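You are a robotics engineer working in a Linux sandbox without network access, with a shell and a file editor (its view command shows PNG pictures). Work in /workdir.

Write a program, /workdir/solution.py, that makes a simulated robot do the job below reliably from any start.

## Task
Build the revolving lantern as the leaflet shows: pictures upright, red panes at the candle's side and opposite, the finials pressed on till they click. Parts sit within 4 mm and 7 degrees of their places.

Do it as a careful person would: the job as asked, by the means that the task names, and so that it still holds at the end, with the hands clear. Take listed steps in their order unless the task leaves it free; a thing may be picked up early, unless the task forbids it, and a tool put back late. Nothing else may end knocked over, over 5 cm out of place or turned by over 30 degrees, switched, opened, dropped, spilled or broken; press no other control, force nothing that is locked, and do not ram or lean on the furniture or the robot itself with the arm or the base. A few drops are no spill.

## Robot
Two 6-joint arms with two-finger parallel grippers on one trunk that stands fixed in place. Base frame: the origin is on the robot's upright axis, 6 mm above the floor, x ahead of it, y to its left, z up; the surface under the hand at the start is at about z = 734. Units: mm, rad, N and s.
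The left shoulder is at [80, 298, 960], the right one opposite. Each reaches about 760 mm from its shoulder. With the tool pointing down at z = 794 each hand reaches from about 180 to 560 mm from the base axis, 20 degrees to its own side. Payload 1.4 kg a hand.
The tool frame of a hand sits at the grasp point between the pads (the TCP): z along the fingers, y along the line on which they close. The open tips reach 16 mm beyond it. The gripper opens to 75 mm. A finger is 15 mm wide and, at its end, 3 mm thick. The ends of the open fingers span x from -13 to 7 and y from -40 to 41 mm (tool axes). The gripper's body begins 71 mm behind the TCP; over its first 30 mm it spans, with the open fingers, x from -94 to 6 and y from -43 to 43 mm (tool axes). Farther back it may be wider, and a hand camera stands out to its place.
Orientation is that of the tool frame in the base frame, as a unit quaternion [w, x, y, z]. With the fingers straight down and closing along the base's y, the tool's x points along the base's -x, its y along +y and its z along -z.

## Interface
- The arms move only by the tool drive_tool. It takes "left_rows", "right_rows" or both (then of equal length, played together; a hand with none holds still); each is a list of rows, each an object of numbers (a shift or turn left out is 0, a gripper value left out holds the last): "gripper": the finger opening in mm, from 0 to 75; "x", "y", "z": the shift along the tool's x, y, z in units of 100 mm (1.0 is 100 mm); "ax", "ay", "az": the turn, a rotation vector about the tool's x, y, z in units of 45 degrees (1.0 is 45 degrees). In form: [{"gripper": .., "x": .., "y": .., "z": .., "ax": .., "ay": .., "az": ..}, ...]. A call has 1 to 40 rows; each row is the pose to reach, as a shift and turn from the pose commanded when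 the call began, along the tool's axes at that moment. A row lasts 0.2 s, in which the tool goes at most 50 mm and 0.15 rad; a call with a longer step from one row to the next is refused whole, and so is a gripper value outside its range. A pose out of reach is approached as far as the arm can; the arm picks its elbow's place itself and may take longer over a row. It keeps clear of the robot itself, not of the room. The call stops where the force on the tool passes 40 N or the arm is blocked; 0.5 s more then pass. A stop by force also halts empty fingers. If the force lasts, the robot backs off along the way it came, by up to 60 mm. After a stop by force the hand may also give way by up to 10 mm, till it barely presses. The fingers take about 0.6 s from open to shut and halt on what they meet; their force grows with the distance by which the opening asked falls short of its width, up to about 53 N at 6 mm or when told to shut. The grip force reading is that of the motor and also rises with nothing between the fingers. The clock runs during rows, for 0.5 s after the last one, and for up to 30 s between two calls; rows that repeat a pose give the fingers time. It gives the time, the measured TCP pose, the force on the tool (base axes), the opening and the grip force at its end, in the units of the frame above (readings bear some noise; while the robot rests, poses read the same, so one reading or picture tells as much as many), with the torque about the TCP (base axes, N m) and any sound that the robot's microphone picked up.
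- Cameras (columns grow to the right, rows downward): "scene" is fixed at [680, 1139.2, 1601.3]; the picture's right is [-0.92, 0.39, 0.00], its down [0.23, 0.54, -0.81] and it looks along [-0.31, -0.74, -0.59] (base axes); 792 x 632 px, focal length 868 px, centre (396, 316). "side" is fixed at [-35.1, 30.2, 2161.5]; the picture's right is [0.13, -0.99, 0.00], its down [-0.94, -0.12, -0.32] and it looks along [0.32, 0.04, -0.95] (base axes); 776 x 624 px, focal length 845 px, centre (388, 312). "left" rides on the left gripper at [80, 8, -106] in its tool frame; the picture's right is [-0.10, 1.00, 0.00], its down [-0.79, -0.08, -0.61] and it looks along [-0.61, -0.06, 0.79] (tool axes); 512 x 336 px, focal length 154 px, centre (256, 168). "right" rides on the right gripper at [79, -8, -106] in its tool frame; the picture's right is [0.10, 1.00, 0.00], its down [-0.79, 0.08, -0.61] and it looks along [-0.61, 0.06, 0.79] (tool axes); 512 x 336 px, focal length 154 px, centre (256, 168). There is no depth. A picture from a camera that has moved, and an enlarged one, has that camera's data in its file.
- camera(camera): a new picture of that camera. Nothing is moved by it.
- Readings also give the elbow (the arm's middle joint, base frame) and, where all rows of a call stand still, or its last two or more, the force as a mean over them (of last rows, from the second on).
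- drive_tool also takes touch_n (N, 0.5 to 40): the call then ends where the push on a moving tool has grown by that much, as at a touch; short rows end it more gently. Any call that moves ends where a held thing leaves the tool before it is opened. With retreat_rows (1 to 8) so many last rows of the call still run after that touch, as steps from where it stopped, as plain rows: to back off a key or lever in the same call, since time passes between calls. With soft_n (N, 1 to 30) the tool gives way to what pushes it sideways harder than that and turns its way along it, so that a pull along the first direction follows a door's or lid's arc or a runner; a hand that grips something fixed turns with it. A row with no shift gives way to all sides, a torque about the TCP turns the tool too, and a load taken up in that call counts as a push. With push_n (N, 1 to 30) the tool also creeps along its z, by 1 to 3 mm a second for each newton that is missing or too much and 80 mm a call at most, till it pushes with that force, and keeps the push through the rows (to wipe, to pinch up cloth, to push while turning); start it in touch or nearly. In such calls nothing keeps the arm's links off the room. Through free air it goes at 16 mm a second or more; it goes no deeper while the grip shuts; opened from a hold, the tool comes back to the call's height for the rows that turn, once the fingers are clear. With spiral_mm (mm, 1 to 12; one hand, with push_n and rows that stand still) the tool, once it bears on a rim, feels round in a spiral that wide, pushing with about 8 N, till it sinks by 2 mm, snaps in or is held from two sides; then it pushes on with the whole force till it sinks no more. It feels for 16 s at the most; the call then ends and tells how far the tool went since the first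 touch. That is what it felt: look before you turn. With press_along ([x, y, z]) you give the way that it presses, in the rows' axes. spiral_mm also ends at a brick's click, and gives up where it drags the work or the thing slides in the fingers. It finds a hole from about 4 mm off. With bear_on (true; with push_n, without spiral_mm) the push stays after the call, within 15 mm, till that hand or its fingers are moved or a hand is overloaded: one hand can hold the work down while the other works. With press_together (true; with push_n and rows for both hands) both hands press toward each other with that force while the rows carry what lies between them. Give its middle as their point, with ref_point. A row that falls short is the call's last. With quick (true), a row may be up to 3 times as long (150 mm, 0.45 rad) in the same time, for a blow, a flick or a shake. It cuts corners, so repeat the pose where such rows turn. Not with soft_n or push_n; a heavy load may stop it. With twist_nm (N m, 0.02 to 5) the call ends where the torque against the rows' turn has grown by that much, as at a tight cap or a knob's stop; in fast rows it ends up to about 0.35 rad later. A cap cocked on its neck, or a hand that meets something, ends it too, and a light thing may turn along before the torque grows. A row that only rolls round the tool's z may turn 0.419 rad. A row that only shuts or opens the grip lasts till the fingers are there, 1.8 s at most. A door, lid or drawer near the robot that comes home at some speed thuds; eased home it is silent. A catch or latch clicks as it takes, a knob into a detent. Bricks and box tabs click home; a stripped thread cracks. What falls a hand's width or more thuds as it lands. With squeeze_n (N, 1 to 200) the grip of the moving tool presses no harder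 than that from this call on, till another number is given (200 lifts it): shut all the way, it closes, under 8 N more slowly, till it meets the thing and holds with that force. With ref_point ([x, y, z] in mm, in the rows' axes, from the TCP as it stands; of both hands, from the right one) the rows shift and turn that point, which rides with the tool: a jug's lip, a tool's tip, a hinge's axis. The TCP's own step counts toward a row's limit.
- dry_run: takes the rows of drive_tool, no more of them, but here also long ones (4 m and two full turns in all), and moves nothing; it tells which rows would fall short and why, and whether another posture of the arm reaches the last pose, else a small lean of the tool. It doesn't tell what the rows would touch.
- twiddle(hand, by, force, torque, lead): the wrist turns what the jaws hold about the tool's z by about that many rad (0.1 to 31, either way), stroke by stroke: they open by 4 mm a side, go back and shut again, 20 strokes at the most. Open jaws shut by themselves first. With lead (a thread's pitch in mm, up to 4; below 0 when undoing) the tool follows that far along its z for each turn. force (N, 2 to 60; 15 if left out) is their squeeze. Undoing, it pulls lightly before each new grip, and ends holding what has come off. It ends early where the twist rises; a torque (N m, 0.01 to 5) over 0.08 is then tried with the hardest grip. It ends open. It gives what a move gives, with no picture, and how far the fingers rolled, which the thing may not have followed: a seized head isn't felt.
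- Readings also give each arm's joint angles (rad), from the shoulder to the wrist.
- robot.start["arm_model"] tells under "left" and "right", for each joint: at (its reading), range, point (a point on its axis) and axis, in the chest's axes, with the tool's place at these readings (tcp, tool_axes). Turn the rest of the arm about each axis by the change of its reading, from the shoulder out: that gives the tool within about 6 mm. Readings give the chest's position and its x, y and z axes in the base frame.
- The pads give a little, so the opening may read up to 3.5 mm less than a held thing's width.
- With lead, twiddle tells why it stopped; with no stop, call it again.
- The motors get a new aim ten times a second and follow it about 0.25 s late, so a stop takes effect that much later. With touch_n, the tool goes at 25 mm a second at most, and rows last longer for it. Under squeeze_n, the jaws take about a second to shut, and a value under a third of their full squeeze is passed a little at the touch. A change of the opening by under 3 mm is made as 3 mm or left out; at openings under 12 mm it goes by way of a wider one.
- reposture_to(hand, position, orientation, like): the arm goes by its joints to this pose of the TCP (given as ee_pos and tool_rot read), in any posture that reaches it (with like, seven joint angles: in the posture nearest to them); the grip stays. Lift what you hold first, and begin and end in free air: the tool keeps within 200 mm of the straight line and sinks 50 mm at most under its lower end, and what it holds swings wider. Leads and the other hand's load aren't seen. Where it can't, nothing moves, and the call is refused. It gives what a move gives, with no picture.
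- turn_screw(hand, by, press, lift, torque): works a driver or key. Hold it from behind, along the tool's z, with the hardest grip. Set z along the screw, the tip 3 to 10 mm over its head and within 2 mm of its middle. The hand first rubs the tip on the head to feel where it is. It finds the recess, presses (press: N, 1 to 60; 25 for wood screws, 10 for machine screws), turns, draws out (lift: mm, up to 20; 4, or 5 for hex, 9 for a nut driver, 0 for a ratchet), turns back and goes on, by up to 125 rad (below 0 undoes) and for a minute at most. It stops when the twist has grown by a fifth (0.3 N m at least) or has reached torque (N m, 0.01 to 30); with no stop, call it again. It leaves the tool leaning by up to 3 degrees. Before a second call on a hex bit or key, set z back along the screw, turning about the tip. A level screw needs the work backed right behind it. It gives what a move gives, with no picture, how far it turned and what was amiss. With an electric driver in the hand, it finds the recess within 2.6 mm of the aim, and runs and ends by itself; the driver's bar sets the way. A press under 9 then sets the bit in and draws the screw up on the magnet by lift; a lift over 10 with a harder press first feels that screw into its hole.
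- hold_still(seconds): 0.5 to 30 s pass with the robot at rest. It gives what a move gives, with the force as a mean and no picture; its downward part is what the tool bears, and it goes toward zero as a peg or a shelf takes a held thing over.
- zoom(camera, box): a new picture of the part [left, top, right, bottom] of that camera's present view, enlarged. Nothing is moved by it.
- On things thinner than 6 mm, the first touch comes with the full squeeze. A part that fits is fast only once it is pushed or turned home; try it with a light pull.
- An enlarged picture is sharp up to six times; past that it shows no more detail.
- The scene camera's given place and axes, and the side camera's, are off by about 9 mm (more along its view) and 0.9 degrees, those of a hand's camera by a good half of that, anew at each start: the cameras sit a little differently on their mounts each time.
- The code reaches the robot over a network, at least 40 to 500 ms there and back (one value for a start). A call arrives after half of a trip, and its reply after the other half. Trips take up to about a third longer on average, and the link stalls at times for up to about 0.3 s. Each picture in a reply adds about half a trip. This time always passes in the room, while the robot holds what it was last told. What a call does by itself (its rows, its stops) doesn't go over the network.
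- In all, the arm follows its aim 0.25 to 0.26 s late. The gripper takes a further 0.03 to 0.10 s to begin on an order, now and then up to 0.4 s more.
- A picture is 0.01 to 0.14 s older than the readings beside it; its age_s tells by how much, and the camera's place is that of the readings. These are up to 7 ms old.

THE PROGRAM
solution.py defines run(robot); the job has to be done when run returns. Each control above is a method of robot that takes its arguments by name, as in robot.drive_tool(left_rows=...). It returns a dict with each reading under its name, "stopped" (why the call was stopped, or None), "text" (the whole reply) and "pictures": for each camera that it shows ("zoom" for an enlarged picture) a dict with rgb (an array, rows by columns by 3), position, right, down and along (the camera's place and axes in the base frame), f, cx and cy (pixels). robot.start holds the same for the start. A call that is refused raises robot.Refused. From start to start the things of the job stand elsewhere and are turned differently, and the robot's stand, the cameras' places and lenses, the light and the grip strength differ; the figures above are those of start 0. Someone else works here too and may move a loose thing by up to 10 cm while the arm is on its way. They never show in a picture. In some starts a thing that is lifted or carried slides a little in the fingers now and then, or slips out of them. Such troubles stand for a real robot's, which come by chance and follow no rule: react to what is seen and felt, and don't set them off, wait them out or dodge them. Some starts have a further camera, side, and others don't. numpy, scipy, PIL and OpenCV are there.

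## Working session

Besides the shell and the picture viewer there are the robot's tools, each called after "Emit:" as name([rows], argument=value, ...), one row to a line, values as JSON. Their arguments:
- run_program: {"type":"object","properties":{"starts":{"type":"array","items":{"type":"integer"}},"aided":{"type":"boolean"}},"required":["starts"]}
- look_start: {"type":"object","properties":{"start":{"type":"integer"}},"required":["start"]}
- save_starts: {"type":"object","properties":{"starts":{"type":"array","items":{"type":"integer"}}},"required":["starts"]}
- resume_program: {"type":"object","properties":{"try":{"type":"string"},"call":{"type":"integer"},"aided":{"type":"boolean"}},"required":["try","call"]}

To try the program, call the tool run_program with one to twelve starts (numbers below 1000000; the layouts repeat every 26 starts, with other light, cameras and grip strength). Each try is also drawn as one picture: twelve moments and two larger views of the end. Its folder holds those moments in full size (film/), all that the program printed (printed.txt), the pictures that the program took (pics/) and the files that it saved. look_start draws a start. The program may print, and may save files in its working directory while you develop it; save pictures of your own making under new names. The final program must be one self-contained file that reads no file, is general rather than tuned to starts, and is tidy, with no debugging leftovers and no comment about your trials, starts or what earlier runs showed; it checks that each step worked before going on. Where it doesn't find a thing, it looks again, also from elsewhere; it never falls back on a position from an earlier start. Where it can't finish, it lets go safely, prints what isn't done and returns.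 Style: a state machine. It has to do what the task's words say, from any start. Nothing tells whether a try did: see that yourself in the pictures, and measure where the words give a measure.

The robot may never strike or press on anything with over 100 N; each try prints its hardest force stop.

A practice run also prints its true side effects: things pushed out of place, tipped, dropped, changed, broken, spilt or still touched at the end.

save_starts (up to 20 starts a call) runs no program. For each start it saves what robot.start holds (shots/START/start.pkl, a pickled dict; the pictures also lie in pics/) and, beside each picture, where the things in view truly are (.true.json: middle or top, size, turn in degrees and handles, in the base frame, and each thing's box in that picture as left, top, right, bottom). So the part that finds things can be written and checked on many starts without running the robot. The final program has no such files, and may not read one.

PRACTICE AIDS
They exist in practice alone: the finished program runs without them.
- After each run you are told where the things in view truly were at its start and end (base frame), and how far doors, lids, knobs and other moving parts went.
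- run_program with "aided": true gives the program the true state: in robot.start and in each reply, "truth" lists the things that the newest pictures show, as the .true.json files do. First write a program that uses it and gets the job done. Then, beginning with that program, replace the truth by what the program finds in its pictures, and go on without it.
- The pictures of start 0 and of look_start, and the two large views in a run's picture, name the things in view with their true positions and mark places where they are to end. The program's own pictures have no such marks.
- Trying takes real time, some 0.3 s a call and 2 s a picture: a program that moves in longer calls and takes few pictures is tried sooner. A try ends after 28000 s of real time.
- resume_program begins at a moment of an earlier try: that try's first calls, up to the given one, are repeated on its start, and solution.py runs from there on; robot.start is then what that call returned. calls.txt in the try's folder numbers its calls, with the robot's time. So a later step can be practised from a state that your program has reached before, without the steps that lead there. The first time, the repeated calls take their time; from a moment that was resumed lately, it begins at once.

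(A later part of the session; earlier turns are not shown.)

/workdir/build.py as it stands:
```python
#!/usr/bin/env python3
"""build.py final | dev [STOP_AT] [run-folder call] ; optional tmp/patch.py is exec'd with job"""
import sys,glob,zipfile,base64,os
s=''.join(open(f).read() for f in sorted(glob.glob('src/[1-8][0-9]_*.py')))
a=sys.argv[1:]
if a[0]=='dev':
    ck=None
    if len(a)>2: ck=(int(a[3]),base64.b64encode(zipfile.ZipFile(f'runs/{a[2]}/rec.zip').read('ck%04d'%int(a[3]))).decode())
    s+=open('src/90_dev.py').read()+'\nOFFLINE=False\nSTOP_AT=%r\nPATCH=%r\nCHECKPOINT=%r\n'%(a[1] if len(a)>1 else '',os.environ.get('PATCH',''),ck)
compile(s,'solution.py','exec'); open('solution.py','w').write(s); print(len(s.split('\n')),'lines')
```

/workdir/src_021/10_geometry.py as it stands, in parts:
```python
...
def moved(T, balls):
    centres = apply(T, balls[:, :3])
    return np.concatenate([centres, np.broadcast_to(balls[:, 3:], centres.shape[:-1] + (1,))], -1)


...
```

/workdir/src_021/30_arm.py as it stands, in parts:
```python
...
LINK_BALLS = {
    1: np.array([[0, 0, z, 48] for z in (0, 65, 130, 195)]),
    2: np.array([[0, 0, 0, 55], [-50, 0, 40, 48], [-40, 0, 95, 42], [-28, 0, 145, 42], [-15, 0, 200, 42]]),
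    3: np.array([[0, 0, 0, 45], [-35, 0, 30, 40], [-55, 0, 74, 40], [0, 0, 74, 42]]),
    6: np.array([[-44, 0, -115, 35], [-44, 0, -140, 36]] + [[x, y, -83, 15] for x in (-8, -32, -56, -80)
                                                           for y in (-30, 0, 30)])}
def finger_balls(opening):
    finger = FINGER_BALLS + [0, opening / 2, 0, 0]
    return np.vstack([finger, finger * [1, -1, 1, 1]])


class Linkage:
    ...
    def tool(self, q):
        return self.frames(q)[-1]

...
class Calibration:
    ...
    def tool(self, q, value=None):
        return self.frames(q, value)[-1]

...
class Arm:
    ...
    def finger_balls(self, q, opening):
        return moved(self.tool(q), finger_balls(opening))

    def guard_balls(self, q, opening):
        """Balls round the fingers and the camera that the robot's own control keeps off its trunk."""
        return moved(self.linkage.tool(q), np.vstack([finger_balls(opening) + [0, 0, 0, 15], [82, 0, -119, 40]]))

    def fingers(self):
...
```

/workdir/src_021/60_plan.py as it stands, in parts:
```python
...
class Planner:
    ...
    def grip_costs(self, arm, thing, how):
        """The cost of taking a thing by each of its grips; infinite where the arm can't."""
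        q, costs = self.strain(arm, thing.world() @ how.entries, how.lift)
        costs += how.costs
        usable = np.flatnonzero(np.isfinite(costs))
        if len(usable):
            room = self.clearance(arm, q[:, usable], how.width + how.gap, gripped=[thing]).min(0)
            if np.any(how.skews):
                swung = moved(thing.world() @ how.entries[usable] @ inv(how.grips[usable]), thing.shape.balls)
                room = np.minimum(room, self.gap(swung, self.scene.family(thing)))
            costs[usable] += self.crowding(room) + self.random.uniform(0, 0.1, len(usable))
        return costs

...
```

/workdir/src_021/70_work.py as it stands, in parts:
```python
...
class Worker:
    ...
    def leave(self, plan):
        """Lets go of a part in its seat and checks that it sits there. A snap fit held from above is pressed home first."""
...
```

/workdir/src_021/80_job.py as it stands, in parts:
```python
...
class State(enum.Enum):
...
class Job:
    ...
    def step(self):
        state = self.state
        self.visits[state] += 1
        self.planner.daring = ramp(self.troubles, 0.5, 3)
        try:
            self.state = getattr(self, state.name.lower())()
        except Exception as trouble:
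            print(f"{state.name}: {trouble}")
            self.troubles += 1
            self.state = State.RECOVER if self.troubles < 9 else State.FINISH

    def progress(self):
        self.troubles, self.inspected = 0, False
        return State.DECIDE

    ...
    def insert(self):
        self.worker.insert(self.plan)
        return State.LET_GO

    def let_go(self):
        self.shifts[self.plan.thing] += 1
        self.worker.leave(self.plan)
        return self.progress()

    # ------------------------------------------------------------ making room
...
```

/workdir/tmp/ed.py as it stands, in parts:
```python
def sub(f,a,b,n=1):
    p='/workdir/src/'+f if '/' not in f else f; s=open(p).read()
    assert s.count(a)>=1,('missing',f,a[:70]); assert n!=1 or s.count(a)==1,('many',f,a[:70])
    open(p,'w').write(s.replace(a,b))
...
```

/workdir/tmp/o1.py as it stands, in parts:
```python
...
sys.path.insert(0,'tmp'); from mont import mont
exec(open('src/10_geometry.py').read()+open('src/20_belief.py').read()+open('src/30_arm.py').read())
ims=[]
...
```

```bash
cd /workdir && cat tmp/ed.py && python3 - <<'E'
import sys; sys.path.insert(0,'tmp')
from ed import *
sub('src/30_arm.py','''        """Balls round the fingers and the camera that the robot's own control keeps off its trunk."""
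        return moved(self.linkage.tool(q), np.vstack([finger_balls(opening) + [0, 0, 0, 15], [82, 0, -119, 40]]))
''','''        """Balls round the arm, where it is read to be, that the robot's own control keeps off its trunk."""
        frames = self.linkage.frames(q)
        hand = np.vstack([finger_balls(opening), LINK_BALLS[6], [82, 0, -119, 25]]) + [0, 0, 0, 15]
        links = [moved(frames[link], LINK_BALLS[link] + [0, 0, 0, 6]) for link in (2, 3)]
        return np.concatenate([*links, moved(frames[-1], hand)], -2)
''')
sub('src/80_job.py','''        self.worker.leave(self.plan)
        return self.progress()
''','''        self.worker.leave(self.plan)
        return State.DECIDE if self.plan.seat is self.origin else self.progress()
''')
sub('src/80_job.py','self.troubles < 9','self.troubles < 12')
sub('src/60_plan.py','self.random.uniform(0, 0.1, len(usable))','self.random.uniform(0, 0.1 + 2 * self.daring, len(usable))')
E
cat src/50_view.py
```

```text
def sub(f,a,b,n=1):
    p='/workdir/src/'+f if '/' not in f else f; s=open(p).read()
    assert s.count(a)>=1,('missing',f,a[:70]); assert n!=1 or s.count(a)==1,('many',f,a[:70])
    open(p,'w').write(s.replace(a,b))
def block(f,a,b,new):
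    """replace from a up to (not including) b"""
    p='/workdir/src/'+f; s=open(p).read(); i=s.index(a); j=s.index(b,i+1) if b else len(s)
    open(p,'w').write(s[:i]+new+s[j:])


# ---------------------------------------------------------------- pictures

LEAST_DOUBT = np.diag(spread(0.02, 1e-4) ** 2)


def ramp(value, low, high):
    return np.clip((value - low) / (high - low), 0, 1)


def say(rates):
    """Weights for edge points, such that the few that alone pin down some motion aren't outvoted."""
    leverage = ((rates @ np.linalg.inv(rates.T @ rates + np.diag(spread(1, 0.02) ** -2))) * rates).sum(1)
    return leverage / leverage.sum()


class View:
    """One picture. Points are given in the camera's axes."""

    def __init__(self, picture, camera):
        self.camera, self.rgb, self.f = camera, picture["rgb"].astype(np.float32), picture["f"]
        self.centre = np.array([picture["cx"], picture["cy"]]) - 0.5
        self.size = np.array(self.rgb.shape[1::-1])
        self.light = cv2.GaussianBlur((self.rgb / 255) ** 2.2, (0, 0), 0.7)

    def pixels(self, points):
        return points[..., :2] / np.maximum(points[..., 2:], 1) * self.f + self.centre

    def shows(self, points):
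        pixels = self.pixels(points)
        return (points[..., 2] > 15) & (pixels > 2).all(-1) & (pixels < self.size - 3).all(-1)

    def at(self, image, points):
        u, v = np.moveaxis(np.clip(self.pixels(points) + 0.5, 0, self.size - 1).astype(int), -1, 0)
        return image[v, u]

    def colours(self):
        """How well each pixel fits each named colour, from 0 to 1."""
        even = cv2.GaussianBlur(self.rgb, (0, 0), 0.6) / self.camera.white.astype(np.float32)
        hue, chroma, value = np.moveaxis(cv2.cvtColor(even, cv2.COLOR_RGB2HSV), -1, 0)
        hue, chroma = wrap(hue, 360), chroma * value / (value + 0.04)
        tinted = ramp(chroma, 0.12, 0.26) * ramp(hue, -60, -45) * ramp(hue, 75, 62)
        contrast = cv2.morphologyEx(value, cv2.MORPH_GRADIENT, np.ones((int(self.f / 70) + 3,) * 2))
        return {"red": tinted * ramp(hue, 30, 18), "warm": tinted * ramp(hue, 8, 22), "wood": tinted * ramp(hue, -5, 8),
                "vivid": tinted * ramp(chroma, 0.25, 0.45), "grey": ramp(chroma, 0.3, 0.15),
                "patterned": ramp(contrast, 0.05, 0.2), "tinted": tinted}

    def lines(self):
        """At half size, for eight directions: how clearly an edge with that normal runs near by."""
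        small = cv2.pyrDown(self.rgb)
        gx, gy = (cv2.Sobel(small, -1, *order) / 8 for order in ((1, 0), (0, 1)))
        xx, xy, yy = (gx * gx).sum(2), (gx * gy).sum(2), (gy * gy).sum(2)
        maps = []
        for angle in np.arange(8) * PI / 4:
            facing = np.maximum((xx - yy) * np.cos(angle) + 2 * xy * np.sin(angle), 0) / (xx + yy + 8)
            edge = cv2.dilate((facing ** 2).astype(np.float32), np.ones((2, 2)))
            maps.append(cv2.GaussianBlur(edge, (0, 0), 1.0) - 0.7 * cv2.blur(edge, (25, 25)))
        return maps

    def normals(self, points, ways):
        along = unit(self.pixels(points + 0.1 * ways) - self.pixels(points))
        return along[:, ::-1] * [-1, 1]

    def crossings(self, pixels, normals, reach):
        """Where edges cross the normals, within reach pixels, and their strengths."""
        offsets = np.arange(-reach - 2, reach + 3.0)
        places = pixels[:, None] + offsets[:, None] * normals[:, None]
        aside = (normals[:, ::-1] * [-1.5, 1.5])[:, None]
        light = sum(cv2.remap(self.light, (places + k * aside).astype(np.float32), None, cv2.INTER_LINEAR,
                              borderMode=cv2.BORDER_REPLICATE) for k in (-1, 0, 1)) / 3
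        slope = norm(light[:, 2:] - light[:, :-2])
        before, peak, after = slope[:, :-2], slope[:, 1:-1], slope[:, 2:]
        grey = light ** (1 / 2.2) * 255
        strength = norm(grey[:, 3:-1] - grey[:, 1:-3]) / 2
        fine = np.clip((before - after) / 2 / np.minimum(before - 2 * peak + after, -1e-6), -0.5, 0.5)
        return offsets[2:-2] + fine, np.where((peak >= before) & (peak > after) & (strength > self.grain), strength, 0)

    def grain(self):
        grey = self.light[::4] ** (1 / 2.2) * 255
        return 0.6 + 1.6 * np.quantile(norm(grey[:, 2:] - grey[:, :-2]) / 2, 0.4)


class Camera(Node):
    """A camera on a hand, or a fixed one."""

    def __init__(self, robot, belief, name, arm=None):
        self.robot, self.name, self.arm = robot, name, arm
        picture = robot.start["pictures"][name]
        if arm:
            super().__init__(belief, arm.hand, arm.told_mount, spread([3.5, 3.5, 7], 0.006))
        else:
            super().__init__(belief, None, camera_pose(picture), spread([7, 7, 14], 0.012))
        self.whole = View(picture, self)
        self.white = np.ones(3)
        self.misses = []        # the places where it has not found what was believed to be there

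    def take(self, box=None):
        """A new picture, enlarged to the box if one is given."""
        if box is None:
            picture = self.robot.camera(camera=self.name)["pictures"][self.name]
        else:
            picture = self.robot.zoom(camera=self.name, box=box)["pictures"]["zoom"]
        if self.arm:
            self.arm.note_pose(camera_pose(picture) @ inv(self.arm.told_mount), self.arm.q, 0.0015)
        return View(picture, self)

    def take_of(self, places, margin):
        """A picture that holds the places (base frame), with margin mm around them."""
        points, size = apply(inv(self.world()), places), self.whole.size
        pixels = np.clip(self.whole.pixels(points), 0, size)
        pad = margin * self.whole.f / np.maximum(points[:, 2:], 40)
        low, high = np.maximum((pixels - pad).min(0), 0), np.minimum((pixels + pad).max(0), size)
        half = size * np.clip(((high - low) / size).max(), 1 / 6, 1) / 2
        middle = np.clip((low + high) / 2, half, size - half)
        return self.take([int(round(x)) for x in np.r_[middle - half, middle + half]])


class Match:
    """The pose at which rigidly joined shapes best fit a picture, near an expected pose.

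    bodies are (shape, pose) pairs in the group's own axes; screen tells which points (camera axes)
    other things hide; cov is the covariance of the expected pose, as a step in its own axes.
    """

    def __init__(self, view, bodies, screen, expected, cov):
        self.view, self.bodies, self.screen, self.expected = view, bodies, screen, expected
        self.cov = cov + LEAST_DOUBT
        self.pose, self.support, self.surprise, self.information = expected, 0.0, 0.0, np.zeros((6, 6))
        points, ways = self.outline(expected)
        self.count = len(points)
        if self.count >= 12:
            fits = [self.refine(*start) for start in self.starts(points, ways)]
            self.support, self.surprise, self.pose, self.information = max(fits, key=lambda f: f[0] - f[1] / 300)

    def outline(self, T):
        """Visible edge points, some pixels apart, and their directions."""
        view, eye, points, ways = self.view, inv(T)[:3, 3], [], []
        for shape, X in self.bodies:
            stride = max(1, int(2.5 * apply(T @ X, shape.middle)[2] / view.f / Shape.STEP))
            p, w = (part[::stride] for part in shape.edges(apply(inv(X), eye)))
            points.append(apply(X, p))
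            ways.append(w @ X[:3, :3].T)
        points, ways = np.vstack(points), np.vstack(ways)
        seen = apply(T, points)
        steps = norm(view.pixels(seen + ways @ T[:3, :3].T) - view.pixels(seen)) * seen[:, 2] / view.f
        kept = view.shows(seen) & (np.diff(np.cumsum(np.clip(steps, 0, 2)) // 2, prepend=0) > 0)
        for shape, X in self.bodies:
            kept[kept] = ~shape.hides(apply(inv(X), eye), apply(inv(X), points[kept]), -0.12)
        unscreened = kept.sum()
        kept[kept] = ~self.screen(seen[kept])
        self.share = kept.sum() / max(unscreened, 1)
        return points[kept], ways[kept]

    def probes(self, T):
        """The visible colour probes, as (colour, points) pairs."""
        for shape, X in self.bodies:
            for colour, points in shape.probes:
                seen = apply(T @ X, points)
                kept = self.view.shows(seen) & ~self.screen(seen)
                if kept.sum() >= 2:
                    yield colour, apply(X, points[kept])

    def colour(self):
        """How well the colours agree at the found pose."""
        return np.mean([self.view.at(self.view.colours[colour], apply(self.pose, points)).mean()
                        for colour, points in self.probes(self.pose)] or [1.0])

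    def rates(self, T, points, directions):
        """Pixels that the points move in the picture's directions, for each part of a step."""
        seen = apply(T, points)
        rows = np.c_[directions, -(directions * seen[:, :2]).sum(1) / seen[:, 2]] * self.view.f / seen[:, 2:] @ T[:3, :3]
        return np.c_[rows, np.cross(points, rows)]

    def starts(self, points, ways):
        """Poses to refine: likely ones, each slid over the picture to where it fits best."""
        view, T, cov = self.view, self.expected, self.cov
        J = self.rates(T, points, view.normals(apply(T, points), ways @ T[:3, :3].T))
        doubt = np.sqrt(((J @ cov) * J).sum(1).mean())
        if doubt < 2.5:
            return [(T, 2 + 2.5 * doubt)]
        middle = points.mean(0)
        sliding = self.rates(T, np.array([middle, middle]), np.eye(2))
        slide_cov = sliding @ cov @ sliding.T + np.eye(2)
        gain = cov @ sliding.T @ np.linalg.inv(slide_cov)
        steps = np.random.default_rng(0).normal(size=(30, 6)) @ np.linalg.cholesky(cov).T
        steps = np.vstack([np.zeros(6), 1.2 * (steps - steps @ (gain @ sliding).T)])
        rest = np.sqrt(np.mean((steps @ J.T) ** 2))
        radius = int(min(2 * np.sqrt(np.trace(slide_cov)) + 2, 90))
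        slides = np.stack(np.meshgrid(*[2.0 * np.arange(-radius, radius + 1)] * 2), -1)
        unlikely = ((slides @ np.linalg.inv(slide_cov)) * slides).sum(-1) / 250
        few, probes, found = np.searchsorted(np.cumsum(say(J)), np.arange(0.002, 1, 0.005)), list(self.probes(T)), []
        lines = [np.pad(image, radius) for image in view.lines]
        colours = {name: np.pad(view.colours[name][::2, ::2], radius, mode="edge") for name, _ in probes}

        def mean(images, seen):
            cells = (np.clip(view.pixels(seen), 0, view.size - 2) / 2 + 0.5).astype(int)
            return sum(image[v:v + 2 * radius + 1, u:u + 2 * radius + 1] for image, (u, v) in zip(images, cells)) / len(cells)

        for step in steps[:int(1 + rest ** 2 / 2)]:
            X = T @ from_step(step)
            seen = apply(X, points[few])
            normals = view.normals(seen, ways[few] @ X[:3, :3].T)
            score = mean([lines[round(np.arctan2(y, x) * 8 / PI) % 8] for x, y in normals], seen) - unlikely
            score += sum(mean(itertools.repeat(colours[name]), apply(X, p)) for name, p in probes) * 0.3 / max(1, len(probes))
            wanted = view.pixels(apply(X, middle)) + slides.reshape(-1, 2)[score.argmax()]
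            for _ in range(3):
                step = step + gain @ (wanted - view.pixels(apply(T @ from_step(step), middle)))
            found.append((score.max(), T @ from_step(step)))
        return [(X, np.clip(4 + rest, 5, 12)) for _, X in sorted(found, key=lambda f: -f[0])[:3]]

    def refine(self, T, reach):
        """Draws the outline onto the nearest edges: (support, surprise, pose, information)."""
        view, prior = self.view, np.linalg.inv(self.cov)
        for turn_number, reach in enumerate([*np.geomspace(reach, 2.5, int(2 + reach / 2.5)), 2.5]):
            if turn_number % 2 == 0:
                points, ways = self.outline(T)
            if len(points) < 12:
                return 0.0, 0.0, T, np.zeros((6, 6))
            seen = apply(T, points)
            normals = view.normals(seen, ways @ T[:3, :3].T)
            offsets, strengths = view.crossings(view.pixels(seen), normals, int(reach))
            J, gone, step = self.rates(T, points, normals), to_step(inv(self.expected) @ T), np.zeros(6)
            for width in reach * np.array([0.7, 0.5, 0.35]):
                votes = strengths / (strengths + 5) * np.exp(-0.5 * ((offsets - (J @ step)[:, None]) / width) ** 2)
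                best = np.arange(len(points)), votes.argmax(1)
                variance = (width ** 2 / 3 + (0.1 * view.f / seen[:, 2]) ** 2) * (2 + len(points) / 30)
                weighted = J.T * votes[best] / variance
                information = weighted @ J
                step = np.linalg.solve(information + prior, weighted @ offsets[best] - prior @ gone)
            T = T @ from_step(step)
        slack = 0.8 + 0.2 * view.f / seen[:, 2:]
        hits = np.where(np.abs(offsets - (J @ step)[:, None]) < slack, ramp(strengths, 0, 2.5 * view.grain), 0).max(1)
        gone = to_step(inv(self.expected) @ T)
        return hits @ say(J) * min(1, len(hits) / (0.6 * self.count)), gone @ prior @ gone, T, information
```

```bash
cd /workdir && cat src/55_scene.py; cat tmp/par.sh
```

```text
# ---------------------------------------------------------------- the scene

def turned(count, span=2 * PI, begin=0.0):
    return turn("z", begin + np.arange(count) * span / count)


def lying(count, middle, radius, degrees):
    """Poses of a long thing on its side, with that height of its axis over the origin."""
    return turned(count) @ shift(z=radius) @ turn("y", np.radians(degrees)) @ shift(z=-middle)


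NUDGED = spread([10, 10, 0.1], [0.002, 0.002, 0.12])      # how a thing may have been pushed on the table
SLID = spread([5, 0.5, 5], [0.03, 0.12, 0.03])            # how it may have slid in the fingers, in the tool's axes
UNSEATED = spread(3, 0.05)                                # how it may sit wrong in its seat


class Thing(Node):
    """A part or a rack. rests are the poses in which it may lie on the table."""

    def __init__(self, belief, name, shape, rests=None):
        super().__init__(belief, None, pose(), np.zeros(6))
        self.name, self.shape, self.rests = name, shape, rests
        self.lost = True        # it has to be looked for
        self.solid = True       # the arms keep clear of where it was last seen
        self.firm = False       # it sits as it should in the rack or the base that carries it

    def known(self):
        return not self.lost and (not isinstance(self.parent, Thing) or self.parent.known())

    def rides_on(self, other):
        return self is other or not self.lost and isinstance(self.parent, Thing) and self.parent.rides_on(other)

    def forget(self):
        self.parent, self.value, self.lost = None, pose(), True

    def put(self, parent, world, sigma, axes=None):
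        super().put(parent, world, sigma, axes)
        self.lost = self.firm = False

    def middle(self):
        return apply(self.world(), self.shape.middle)

    def corners(self):
        return apply(self.world(), self.shape.corners)

    def gap(self, balls):
        """The least distance to the balls."""
        back, (middles, halves) = inv(self.world()), np.moveaxis(self.shape.boxes, 1, 0)
        centres = balls[..., :3] @ back[:3, :3].T + back[:3, 3]
        return (norm(np.maximum(np.abs(centres[..., None, :] - middles) - halves, 0)).min(-1) - balls[..., 3]).min(-1)


class Scene:
    """All that is known of the robot and the things, and the ways to learn more from pictures."""

    def __init__(self, robot):
        self.belief = belief = Belief()
        self.arms = [Arm(robot, belief, side) for side in ("left", "right")]
        self.table = Node(belief, None, shift(z=740), spread([0, 0, 10], [0.001, 0.001, 0]))
        for arm, other in zip(self.arms, self.arms[::-1]):
            arm.camera, arm.other = Camera(robot, belief, arm.side, arm), other
        self.fixed = [Camera(robot, belief, name) for name in ("side", "scene") if name in robot.start["pictures"]]

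        self.things = []
        self.trunk = self.add("trunk", trunk_shape())
        self.trunk.lost = False
        self.outline = self.add("outline", outline_shape())
        self.outline.solid = False
        self.base = self.add("base", base_shape(), turned(36))
        self.frame = self.add("top frame", frame_shape(), turned(9, PI / 2))
        self.leaflet = self.add("leaflet", leaflet_shape(), turned(32, 2.4, -1.2))
        self.post_rack = self.add("post rack", post_rack_shape(), turned(72))
        self.pane_rack = self.add("pane rack", pane_rack_shape(), turned(20, PI, -PI))
        self.wheel = self.add("vane wheel", wheel_shape(), turned(1))
        self.finials = [self.add("finial", finial_shape(), np.array([pose(), *lying(12, 12, 9.4, 88.2)])) for _ in CORNERS]
        self.candle = self.add("candle", candle_shape(), np.array([pose(), *lying(12, 18, 14, 90)]))
        self.spindle = self.add("spindle", spindle_shape(), lying(72, 68, 7.5, 92))
        self.posts = [self.add("post", post_shape(), lying(72, 80, 9, 90)) for _ in POST_SLOTS]
        self.panes = [self.add("pane", pane_shape(), turned(18, PI) @ shift(0, 61, 1.5) @ turn("x", PI / 2))
                      for _ in PANE_SLOTS]
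        for part, x in zip([self.spindle, *self.posts], (-110, *POST_SLOTS)):
            part.put(self.post_rack, shift(x, 0, 8), spread([0.5, 0.5, 0.2], [0.003, 0.003, 0.02]))
        for pane, y in zip(self.panes, PANE_SLOTS):
            pane.put(self.pane_rack, shift(0, y, 8) @ turn("x", -0.032 * np.sign(y)),
                     spread([1, 0.4, 0.2], [0.015, 0.002, 0.006]))
        for part in self.spindle, *self.posts, *self.panes:
            part.firm = True

    def add(self, *description):
        self.things.append(Thing(self.belief, *description))
        return self.things[-1]

    def known(self):
        return [thing for thing in self.things if thing.known()]

    def family(self, thing):
        return [other for other in self.things if other.rides_on(thing)]

    def group(self, thing):
        """A thing and what sits firmly on it; they are matched as one."""
        return [other for other in self.family(thing) if other is thing or other.firm]

    def on_table(self):
        return [thing for thing in self.known() if thing.parent is self.table and thing is not self.leaflet]

    def table_z(self):
        return apply(self.table.world(), [400, 0, 0])[2]

    def screen(self, camera, but=()):
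        """A function that tells which points (camera axes) the robot or the things hide."""
        back = inv(camera.world())
        bodies = [(thing.shape, thing.world()) for thing in self.known() if thing not in but]
        bodies += [(shape, arm.tool() @ X) for arm in self.arms if arm.hand not in but for shape, X in arm.fingers()]
        bodies = [(shape, inv(back @ T)) for shape, T in bodies]
        balls = np.vstack([arm.body_balls(arm.q)[:-len(CAMERA_BALLS) if arm is camera.arm else None] for arm in self.arms])
        if not camera.arm:
            balls = np.vstack([balls, *(arm.finger_balls(arm.q, arm.opening) for arm in self.arms)]) + [0, 0, 0, 22]
        balls = moved(back, balls) - [0, 0, 0, 3]

        def hidden(points):
            out = behind_balls(np.zeros(3), points, balls)
            for shape, T in bodies:
                out |= shape.hides(T[:3, 3], apply(T, points), 0.4)
            return out
        return hidden

    def coupling(self, view, node):
        """How the belief's errors move a node before the camera, as steps in its own axes."""
        return adjoint(inv(node.world())) @ (node.motion() - view.camera.motion())

    def match(self, view, node, group=None, bodies=None):
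        group = group or [node]
        bodies = bodies or [(thing.shape, inv(node.world()) @ thing.world()) for thing in group]
        A, expected = self.coupling(view, node), inv(view.camera.world()) @ node.world()
        return Match(view, bodies, self.screen(view.camera, group), expected, A @ self.belief.cov @ A.T)

    def accept(self, match, node, trust=1.0):
        """The Kalman update for a match."""
        belief, A = self.belief, self.coupling(match.view, node)
        cross = belief.cov @ A.T
        cov, saved, step = A @ cross + LEAST_DOUBT, belief.save(), np.zeros(len(cross))
        for _ in range(3):
            missing = to_step(inv(node.world()) @ match.view.camera.world() @ match.pose)
            step += cross @ np.linalg.solve(cov, missing)
            belief.restore(saved, step)
        jump = to_step(inv(match.expected) @ match.pose)
        bent = np.diag(spread(0.03 * norm(jump[:3]), 0.05 * norm(jump[3:])) ** 2)
        information = trust * match.information
        belief.cov -= cross @ np.linalg.solve(np.eye(6) + information @ (cov + bent), information) @ cross.T
        belief.cov = (belief.cov + belief.cov.T) / 2

    def look(self, cameras, things, places=None, margin=25):
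        """Updates the things from enlarged pictures, by default of all of them; tells which it found."""
        places = np.vstack([thing.corners() for thing in things]) if places is None else places
        views = [camera.take_of(places, margin) for camera in cameras]
        return [self.observe(views, thing) for thing in things]

    def observe(self, views, thing, least_count=20):
        """Whether a thing is about where it is believed to be; None if the pictures don't show that place.

        It is also sought in the wider range to which it may have shifted, if it is held or fits poorly.
        """
        before = self.belief.save()
        score = self.fit(views, thing, least_count)
        if score is None:
            return None
        best, needed = self.belief.save(), max(0.52, score + 0.07)
        held = any(arm.held is thing for arm in self.arms)
        for order in itertools.permutations(views) if score < (0.88 if held else 0.72) else ():
            self.belief.restore(before)
            self.unsettle(thing)
            for view in views:
                if view.camera.arm and thing.parent is self.table:
                    view.camera.arm.hand.doubt(5 * WOBBLE)
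            shifted = self.fit(order, thing, least_count) or 0
            if shifted > needed:
                score, needed, best = shifted, shifted, self.belief.save()
        self.belief.restore(best if score > 0.42 else before)
        return bool(score > 0.42)

    def fit(self, views, thing, least_count=20):
        """Takes in the matches of a thing in the pictures; tells how well it fits them."""
        scores, counts = [], []
        for view in views:
            match = self.match(view, thing, self.group(thing))
            if match.count >= least_count:
                scores.append(match.support - max(match.surprise - 12, 0) / 40)
                counts.append(match.count)
                if scores[-1] > 0.42:
                    self.accept(match, thing, ramp(scores[-1], 0.38, 0.72) ** 2)
        return np.average(scores, weights=counts) if counts else None

    def seek(self, views, thing, carrier, poses):
        """Tries poses for a thing on a carrier, and keeps the best one if it fits well."""
        best, most = None, 0.62
        thing.put(carrier, poses[0], np.zeros(6))
        before = self.belief.save()
        for T in poses:
            thing.put(carrier, T, np.zeros(6))
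            self.unsettle(thing)
            score = self.fit(views, thing) or 0
            if score > most:
                best, most = self.belief.save(), score
            self.belief.restore(before)
        self.belief.restore(best or before)
        return best is not None

    def unsettle(self, thing, share=1.0):
        """Allows for a thing having shifted on what carries it."""
        if thing.parent is self.table:
            thing.doubt(share * NUDGED)
        elif isinstance(thing.parent, Thing):
            thing.doubt(share * UNSEATED)
        else:
            thing.doubt(share * SLID, thing.parent.world())

    def check_table(self):
        """Marks as lost what a fixed camera shows to be gone from its place on the table."""
        unseen = things = self.on_table()
        for camera in self.fixed:
            if unseen:
                overview = camera.take_of(np.vstack([thing.corners() for thing in unseen]), 25)
                unseen = [thing for thing in unseen if not self.check_place(overview, thing)]
        if any(thing.lost for thing in things):
            raise Trouble("no longer in its place: " + ", ".join(thing.name for thing in things if thing.lost))

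    def check_place(self, view, thing):
        """Whether a picture settles if a thing is in its place. It doesn't where its camera has missed things twice."""
        camera = view.camera
        if sum(norm(place - thing.middle()) < 8 for place in camera.misses) >= 2:
            return False
        there = self.still_there(view, thing, 12, 0)
        if there is False:
            there = self.still_there(camera.take_of(thing.corners(), 35), thing, 30, 0.5)
        if there is False:
            thing.lost = True
            camera.misses.append(thing.middle())
        return there is not None

    def still_there(self, view, thing, least_count, share):
        """Like observe, but the belief stays as it is."""
        before = self.belief.save()
        self.unsettle(thing, share)
        match = self.match(view, thing, self.group(thing))
        self.belief.restore(before)
        if match.count >= least_count and match.share > 0.4:
            return bool(min(match.support, match.colour() + 0.1) > 0.45)
        return None

    def has_risen(self, camera, thing, motion):
        """Whether a thing fits a picture better after some motion than where it stood."""
        poses, before, supports = np.array([pose(), motion]) @ thing.world(), self.belief.save(), []
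        view = camera.take_of(np.vstack(apply(poses, thing.shape.corners)), 10)
        for T in poses:
            thing.put(self.table, T, spread(3, 0.03))
            supports.append(self.match(view, thing, self.group(thing)).support)
            self.belief.restore(before)
        return supports[1] > max(supports[0] + 0.1, 0.5)

    def redness(self, view, pane):
        """How red the visible spots on a pane's ground are."""
        T = inv(view.camera.world()) @ pane.world()
        spots = apply(T, PANE_GROUND)
        seen = view.shows(spots) & ~self.screen(view.camera, [pane])(spots) & (np.abs(unit(spots) @ T[:3, 1]) > 0.3)
        return view.at(view.colours["red"], spots[seen])

    def look_at_fingers(self, arm):
        """The fingers' edges tell how the camera sits on the hand."""
        tips = np.vstack([apply(arm.tool() @ X, shape.points) for shape, X in arm.fingers()])
        match = self.match(arm.camera.take_of(tips, 10), arm.hand, bodies=arm.fingers())
        if match.support > 0.5:
            self.accept(match, arm.hand, 0.05)

    def align(self, camera):
        """Large things in their known places tell how a camera sits."""
        for thing in self.on_table():
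            if thing.shape.radius > 100 and camera.whole.shows(apply(inv(camera.world()), thing.middle())):
                match = self.match(camera.take_of(thing.corners(), 50), thing, self.group(thing))
                if match.support > 0.75 and match.count > 100 and match.surprise < 25:
                    self.accept(match, thing, 0.3)

    def balance(self, view):
        """Takes the table's colour for the camera's white."""
        x, y = grid(np.arange(230, 650, 10), np.arange(-450, 450, 10))
        spots = apply(inv(view.camera.world()) @ self.table.world(), np.c_[x, y, 0 * x])
        colours = view.at(view.rgb, spots[view.shows(spots) & ~self.screen(view.camera)(spots)]) + 1
        if len(colours) > 50:
            view.camera.white = np.median(colours[colours.min(1) >= np.quantile(colours.min(1), 0.4)], axis=0)

    def guesses(self, view, thing):
        """Places on the table where the colours suit the thing, best first, each with likely poses."""
        to_camera = inv(view.camera.world()) @ self.table.world()
        v, u = grid(np.arange(1, view.size[1], 3), np.arange(1, view.size[0], 3))
        rays = np.c_[(np.c_[u, v] - view.centre) / view.f, np.ones(len(u))]
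        depth = to_camera[:3, 3] @ to_camera[:3, 2] / np.minimum(rays @ to_camera[:3, 2], -0.05)
        taken = self.screen(view.camera)(rays * depth[:, None]).reshape(len(np.unique(v)), -1).astype(np.uint8)
        taken = cv2.resize(cv2.dilate(taken, np.ones((3, 3))), view.size, interpolation=cv2.INTER_NEAREST)
        taken[[0, -1]] = taken[:, [0, -1]] = 1
        maps = {name: np.where(taken, 0.6 if name == "grey" else 0.35, image) for name, image in view.colours.items()}

        probes = [(colour, apply(inv(thing.world()) @ part.world(), points))
                  for part in self.family(thing) for colour, points in part.shape.probes]
        crowded = thing is self.base and len(self.family(thing)) > 1        # its parts may hide one another
        step = np.clip(thing.shape.radius / 22, 2, 9)
        x, y = grid(np.arange(140, 900, step), np.arange(-700, 760, step))
        places, found = np.c_[x, y, 0 * x], []
        origins = apply(to_camera, places)
        for index, rest in enumerate(thing.rests):
            if thing.parent and len(self.family(thing)) > 1 and abs(wrap(yaw_of(rest) - yaw_of(thing.value))) > PI / 4:
                continue
            body = apply(rest, thing.shape.corners)
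            outward = around(1, 0, 16)
            rim = outward * ((body @ outward.T).max(0)[:, None] + 9 + step) + UP * body[:, 2].mean()
            alive, score = np.flatnonzero(view.shows(origins)), 1.0
            for colour, points in [(c, apply(rest, p)) for c, p in probes] + [("grey", rim)]:
                value = view.at(maps[colour], origins[alive, None] + points @ to_camera[:3, :3].T).mean(1)
                value = np.maximum(value, 0.4 * (crowded and np.ndim(score)))
                kept = value > (0.15 if points is rim else 0.38)
                alive, score = alive[kept], (score * value)[kept]
            found.append(np.c_[score, places[alive, :2], np.full(len(alive), index)])
        found = np.vstack(found)
        found = found[np.argsort(-found[:, 0])]
        while len(found):
            near = norm(found[:, 1:3] - found[0, 1:3]) < max(16, 0.4 * thing.shape.radius)
            best = [found[near & (found[:, 3] == index)] for index in dict.fromkeys(found[near, 3])][:13]
            yield [shift(*rows[rows[:, 0] > 0.95 * rows[0, 0], 1:3].mean(0)) @ thing.rests[int(rows[0, 3])] for rows in best]
            found = found[~near]

    def find(self, view, thing):
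        """Looks for a lost thing where it last was and at the likely places in a picture, in enlarged ones."""
        guesses = list(itertools.islice(self.guesses(view, thing), 3))
        if thing.parent is self.table and view.shows(apply(inv(view.camera.world()), thing.middle())):
            guesses.append([thing.value])
        least = {"leaflet": 0.25, "finial": 0.66}.get(thing.name, 0.55)
        return any(self.identify(view.camera, thing, self.table.world() @ np.array(poses), least) for poses in guesses)

    def identify(self, camera, thing, poses, least_support=0.52):
        """Tries poses at one place on the table. The thing is lost if none of them fits."""
        family, doubt = self.family(thing), spread([6, 6, 0.1], [0.002, 0.002, min(0.2, 7 / thing.shape.radius)])
        carrier, before = thing.parent, self.belief.save()
        thing.put(self.table, poses[0], doubt)
        view, matches = camera.take_of(np.vstack([part.corners() for part in family]), 20), []
        for T in poses[:13 if thing.shape.radius < 110 and len(family) == 1 else 4]:
            thing.put(self.table, T, doubt, shift(*apply(T, thing.shape.middle)))
            matches += [(self.match(view, thing, group), T) for group in (family, [thing])[:len(family)]]
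        match, T = max(matches, key=lambda m: m[0].support + 0.25 * (len(m[0].bodies) > 1))
        thing.put(self.table, T, doubt * [30, 30, 1, 1, 1, 3], shift(*apply(T, thing.shape.middle)))
        if match.support > least_support and self.believable(match, thing):
            self.accept(match, thing, 0.001 if thing is self.leaflet else 0.3)
            self.turn_right_way(view, thing)
        else:
            thing.parent, thing.lost = carrier, True
            self.belief.restore(before)
        return not thing.lost

    def turn_right_way(self, view, thing):
        """Only its well tells the bare base's sides apart, and only the spindle the post rack's ends."""
        if self.family(thing) == [self.base]:
            turns, marks = QUARTERS, [(WELL_RIM, pose())]
        elif thing is self.post_rack and self.spindle.rides_on(thing):
            turns, marks = QUARTERS[::2], [(part.shape, part.value) for part in (self.spindle, self.posts[-1])]
        else:
            return
        scores = [sum((match.support - 0.5) * match.count
                      for match in (self.match(view, thing, self.family(thing), [(shape, Q @ X)]) for shape, X in marks))
                  for Q in turns]
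        if best := np.argmax(scores):
            thing.put(self.table, thing.world() @ turns[best], 0.3 * NUDGED)

    def believable(self, match, thing):
        middle = apply(match.view.camera.world() @ match.pose, thing.shape.middle)
        apart = min(norm(middle - other.middle()) for other in self.known() if not other.rides_on(thing))
        return match.colour() > 0.55 and match.count > 25 and apart > 15
#!/bin/bash
# par.sh script a b : runs script on starts a..b in two halves
export OMP_NUM_THREADS=1; m=$(( ($2+$3)/2 ))
python3 $1 $(seq $2 $m) > tmp/o1.txt 2>&1 & python3 $1 $(seq $((m+1)) $3) > tmp/o2.txt 2>&1; wait; cat tmp/o1.txt tmp/o2.txt | cut -c1-230
```

```bash
cd /workdir && ./build.py dev && (time bash tmp/par.sh tmp/sim.py 0 25) 2>&1 | tail -40
```

```text
2803 lines
0 t=934 cpu=40 fiL4 fiL7 paL3 toL0 fiL4 fiR0 fiL1 fiL0 fiL2 fiL0 fiR5 fiL1 fiR0  
1 t=958 cpu=34 fiL5 fiL5 fiL8 RACKL2 RACKL0 toL0 fiR1 fiR0 fiL1 fiL0 fiL1 fiL0 fiL1 fiR0  {'the left arm has no free way'}
2 t=994 cpu=33 fiL5 fiR7 fiL4 paL3 toL1 RACKL2 RACKL0 toL0 fiR1 fiR0 fiL1 fiL0 fiL1 fiL0 fiR4 fiR1 fiL0  
3 t=951 cpu=33 fiL5 fiL7 fiR7 RACKL2 RACKL0 toL0 fiR1 fiR0 fiL1 fiL0 fiR1 fiR0 fiL1 fiR0  
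4 t=876 cpu=32 paL3 toL1 RACKL2 RACKL0 toL0 fiR1 fiR0 fiR4 fiL0 fiR1 fiR0 fiR4 fiR1 fiL0  
5 t=957 cpu=45 fiL4 toL3 RACKL13 RACKL2 toL0 fiR1 fiR0 fiL1 fiL0 fiL5 fiL1 fiL0 fiR4 fiL1 fiL0  
6 t=930 cpu=46 fiR7 toL3 RACKL15 paL3 RACKL2 toL0 fiR1 fiR0 fiR1 fiL0 fiR3 fiR0 fiR3 fiL1 fiL0  
7 t=980 cpu=36 fiL5 poL7 paL3 paL4 RACKL2 RACKL0 toL0 fiL1 fiL0 fiR4 fiR0 fiR5 fiL1 fiL0 fiR5 fiR1 fiR0  
8 t=925 cpu=29 fiL4 fiL4 fiR4 RACKL1 RACKL0 toL0 fiL1 fiR0 fiL1 fiL0 fiL1 fiL0 fiL4 fiR0  
9 t=939 cpu=41 fiL2 fiL5 fiL7 vaR4 RACKL2 RACKL0 toL0 fiL0 fiR1 fiL0 fiL1 fiL0 fiL1 fiR0  {'the left arm has no free way'}
10 t=916 cpu=42 fiL5 fiR5 paL3 RACKL1 RACKL0 toL0 fiR1 fiR0 fiL1 fiL0 fiL1 fiR0 fiR2 fiL0  {'the left arm has no free way'}
11 t=927 cpu=31 fiL8 fiL7 paL4 RACKL2 RACKL0 toL0 fiR1 fiR0 fiL1 fiL0 fiL3 fiL0 fiR3 fiL0  {"a pose is out of the left arm's reach"}
12 t=836 cpu=32 fiR5 toL0 fiR1 fiR0 fiL1 fiL0 fiR1 fiL0 fiR1 fiL0  
13 t=896 cpu=33 fiL6 fiL4 RACKL2 RACKL0 toL0 fiR1 fiR0 fiL1 fiL0 fiL1 fiL0 fiR3 fiL0  
14 t=916 cpu=33 fiL5 RACKL2 RACKL0 toL0 fiR1 fiR0 fiL1 fiL0 fiR2 fiR0 fiR6 fiR1 fiL0  
15 t=896 cpu=27 fiR5 paL3 RACKL1 RACKL0 toL0 fiR1 fiR0 fiR4 fiL0 fiR4 fiR0 fiL3 fiL1 fiR0  
16 t=867 cpu=33 toL0 fiR1 fiR0 fiL1 fiL0 fiR1 fiL0 fiR4 fiL1 fiL0  
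17 t=951 cpu=51 toL4 RACKL25 toL5 RACKL11 toR0 fiR1 fiR0 fiR1 fiL0 fiR4 fiL1 fiL0 fiR4 fiR1 fiL0  {'the left arm has no free way'}
18 t=845 cpu=54 fiL5 fiL5 poR4 toL0 fiR1 fiL0 fiL1 fiL0 fiL1 fiL0 FAIL {'no finial can be brought to peg 4'}
19 t=975 cpu=45 fiR5 RACKL2 RACKL0 toL0 fiR1 fiR0 fiL1 fiL0 fiR5 fiL1 fiR0 fiR4 fiL1 fiL0  {'the left arm has no free way'}
20 t=990 cpu=42 fiR4 fiR4 fiL5 RACKL11 paL3 RACKL1 toL0 fiR1 fiR0 fiL1 fiL0 fiL1 fiL0 fiR4 fiL1 fiR0  
21 t=890 cpu=33 fiL4 RACKL1 RACKL0 toL0 fiL1 fiL0 fiR1 fiR0 fiR1 fiR0 fiR4 fiL1 fiL0  
22 t=861 cpu=31 fiL2 RACKL1 RACKL0 toL0 fiL0 fiR2 fiL0 fiR4 fiL0 fiL7 fiL1 fiL0  
23 t=871 cpu=28 fiL5 poR8 RACKL3 RACKL0 toL0 fiR1 fiR0 fiL1 fiL0 fiL1 fiR0 fiR1 fiL0  
24 t=919 cpu=46 toL4 RACKL7 RACKL3 toR0 fiR1 fiR0 fiR2 fiL0 fiR2 fiL0 fiR4 fiR1 fiR0  
25 t=944 cpu=44 HOL0 toL4 RACKL17 paL3 RACKL4 toL0 fiR1 fiL0 fiL4 fiL0 fiR1 fiL0 fiR3 fiL0  {'the left arm has no free way'}

real	8m22.033s
user	15m57.842s
sys	0m3.312s
```

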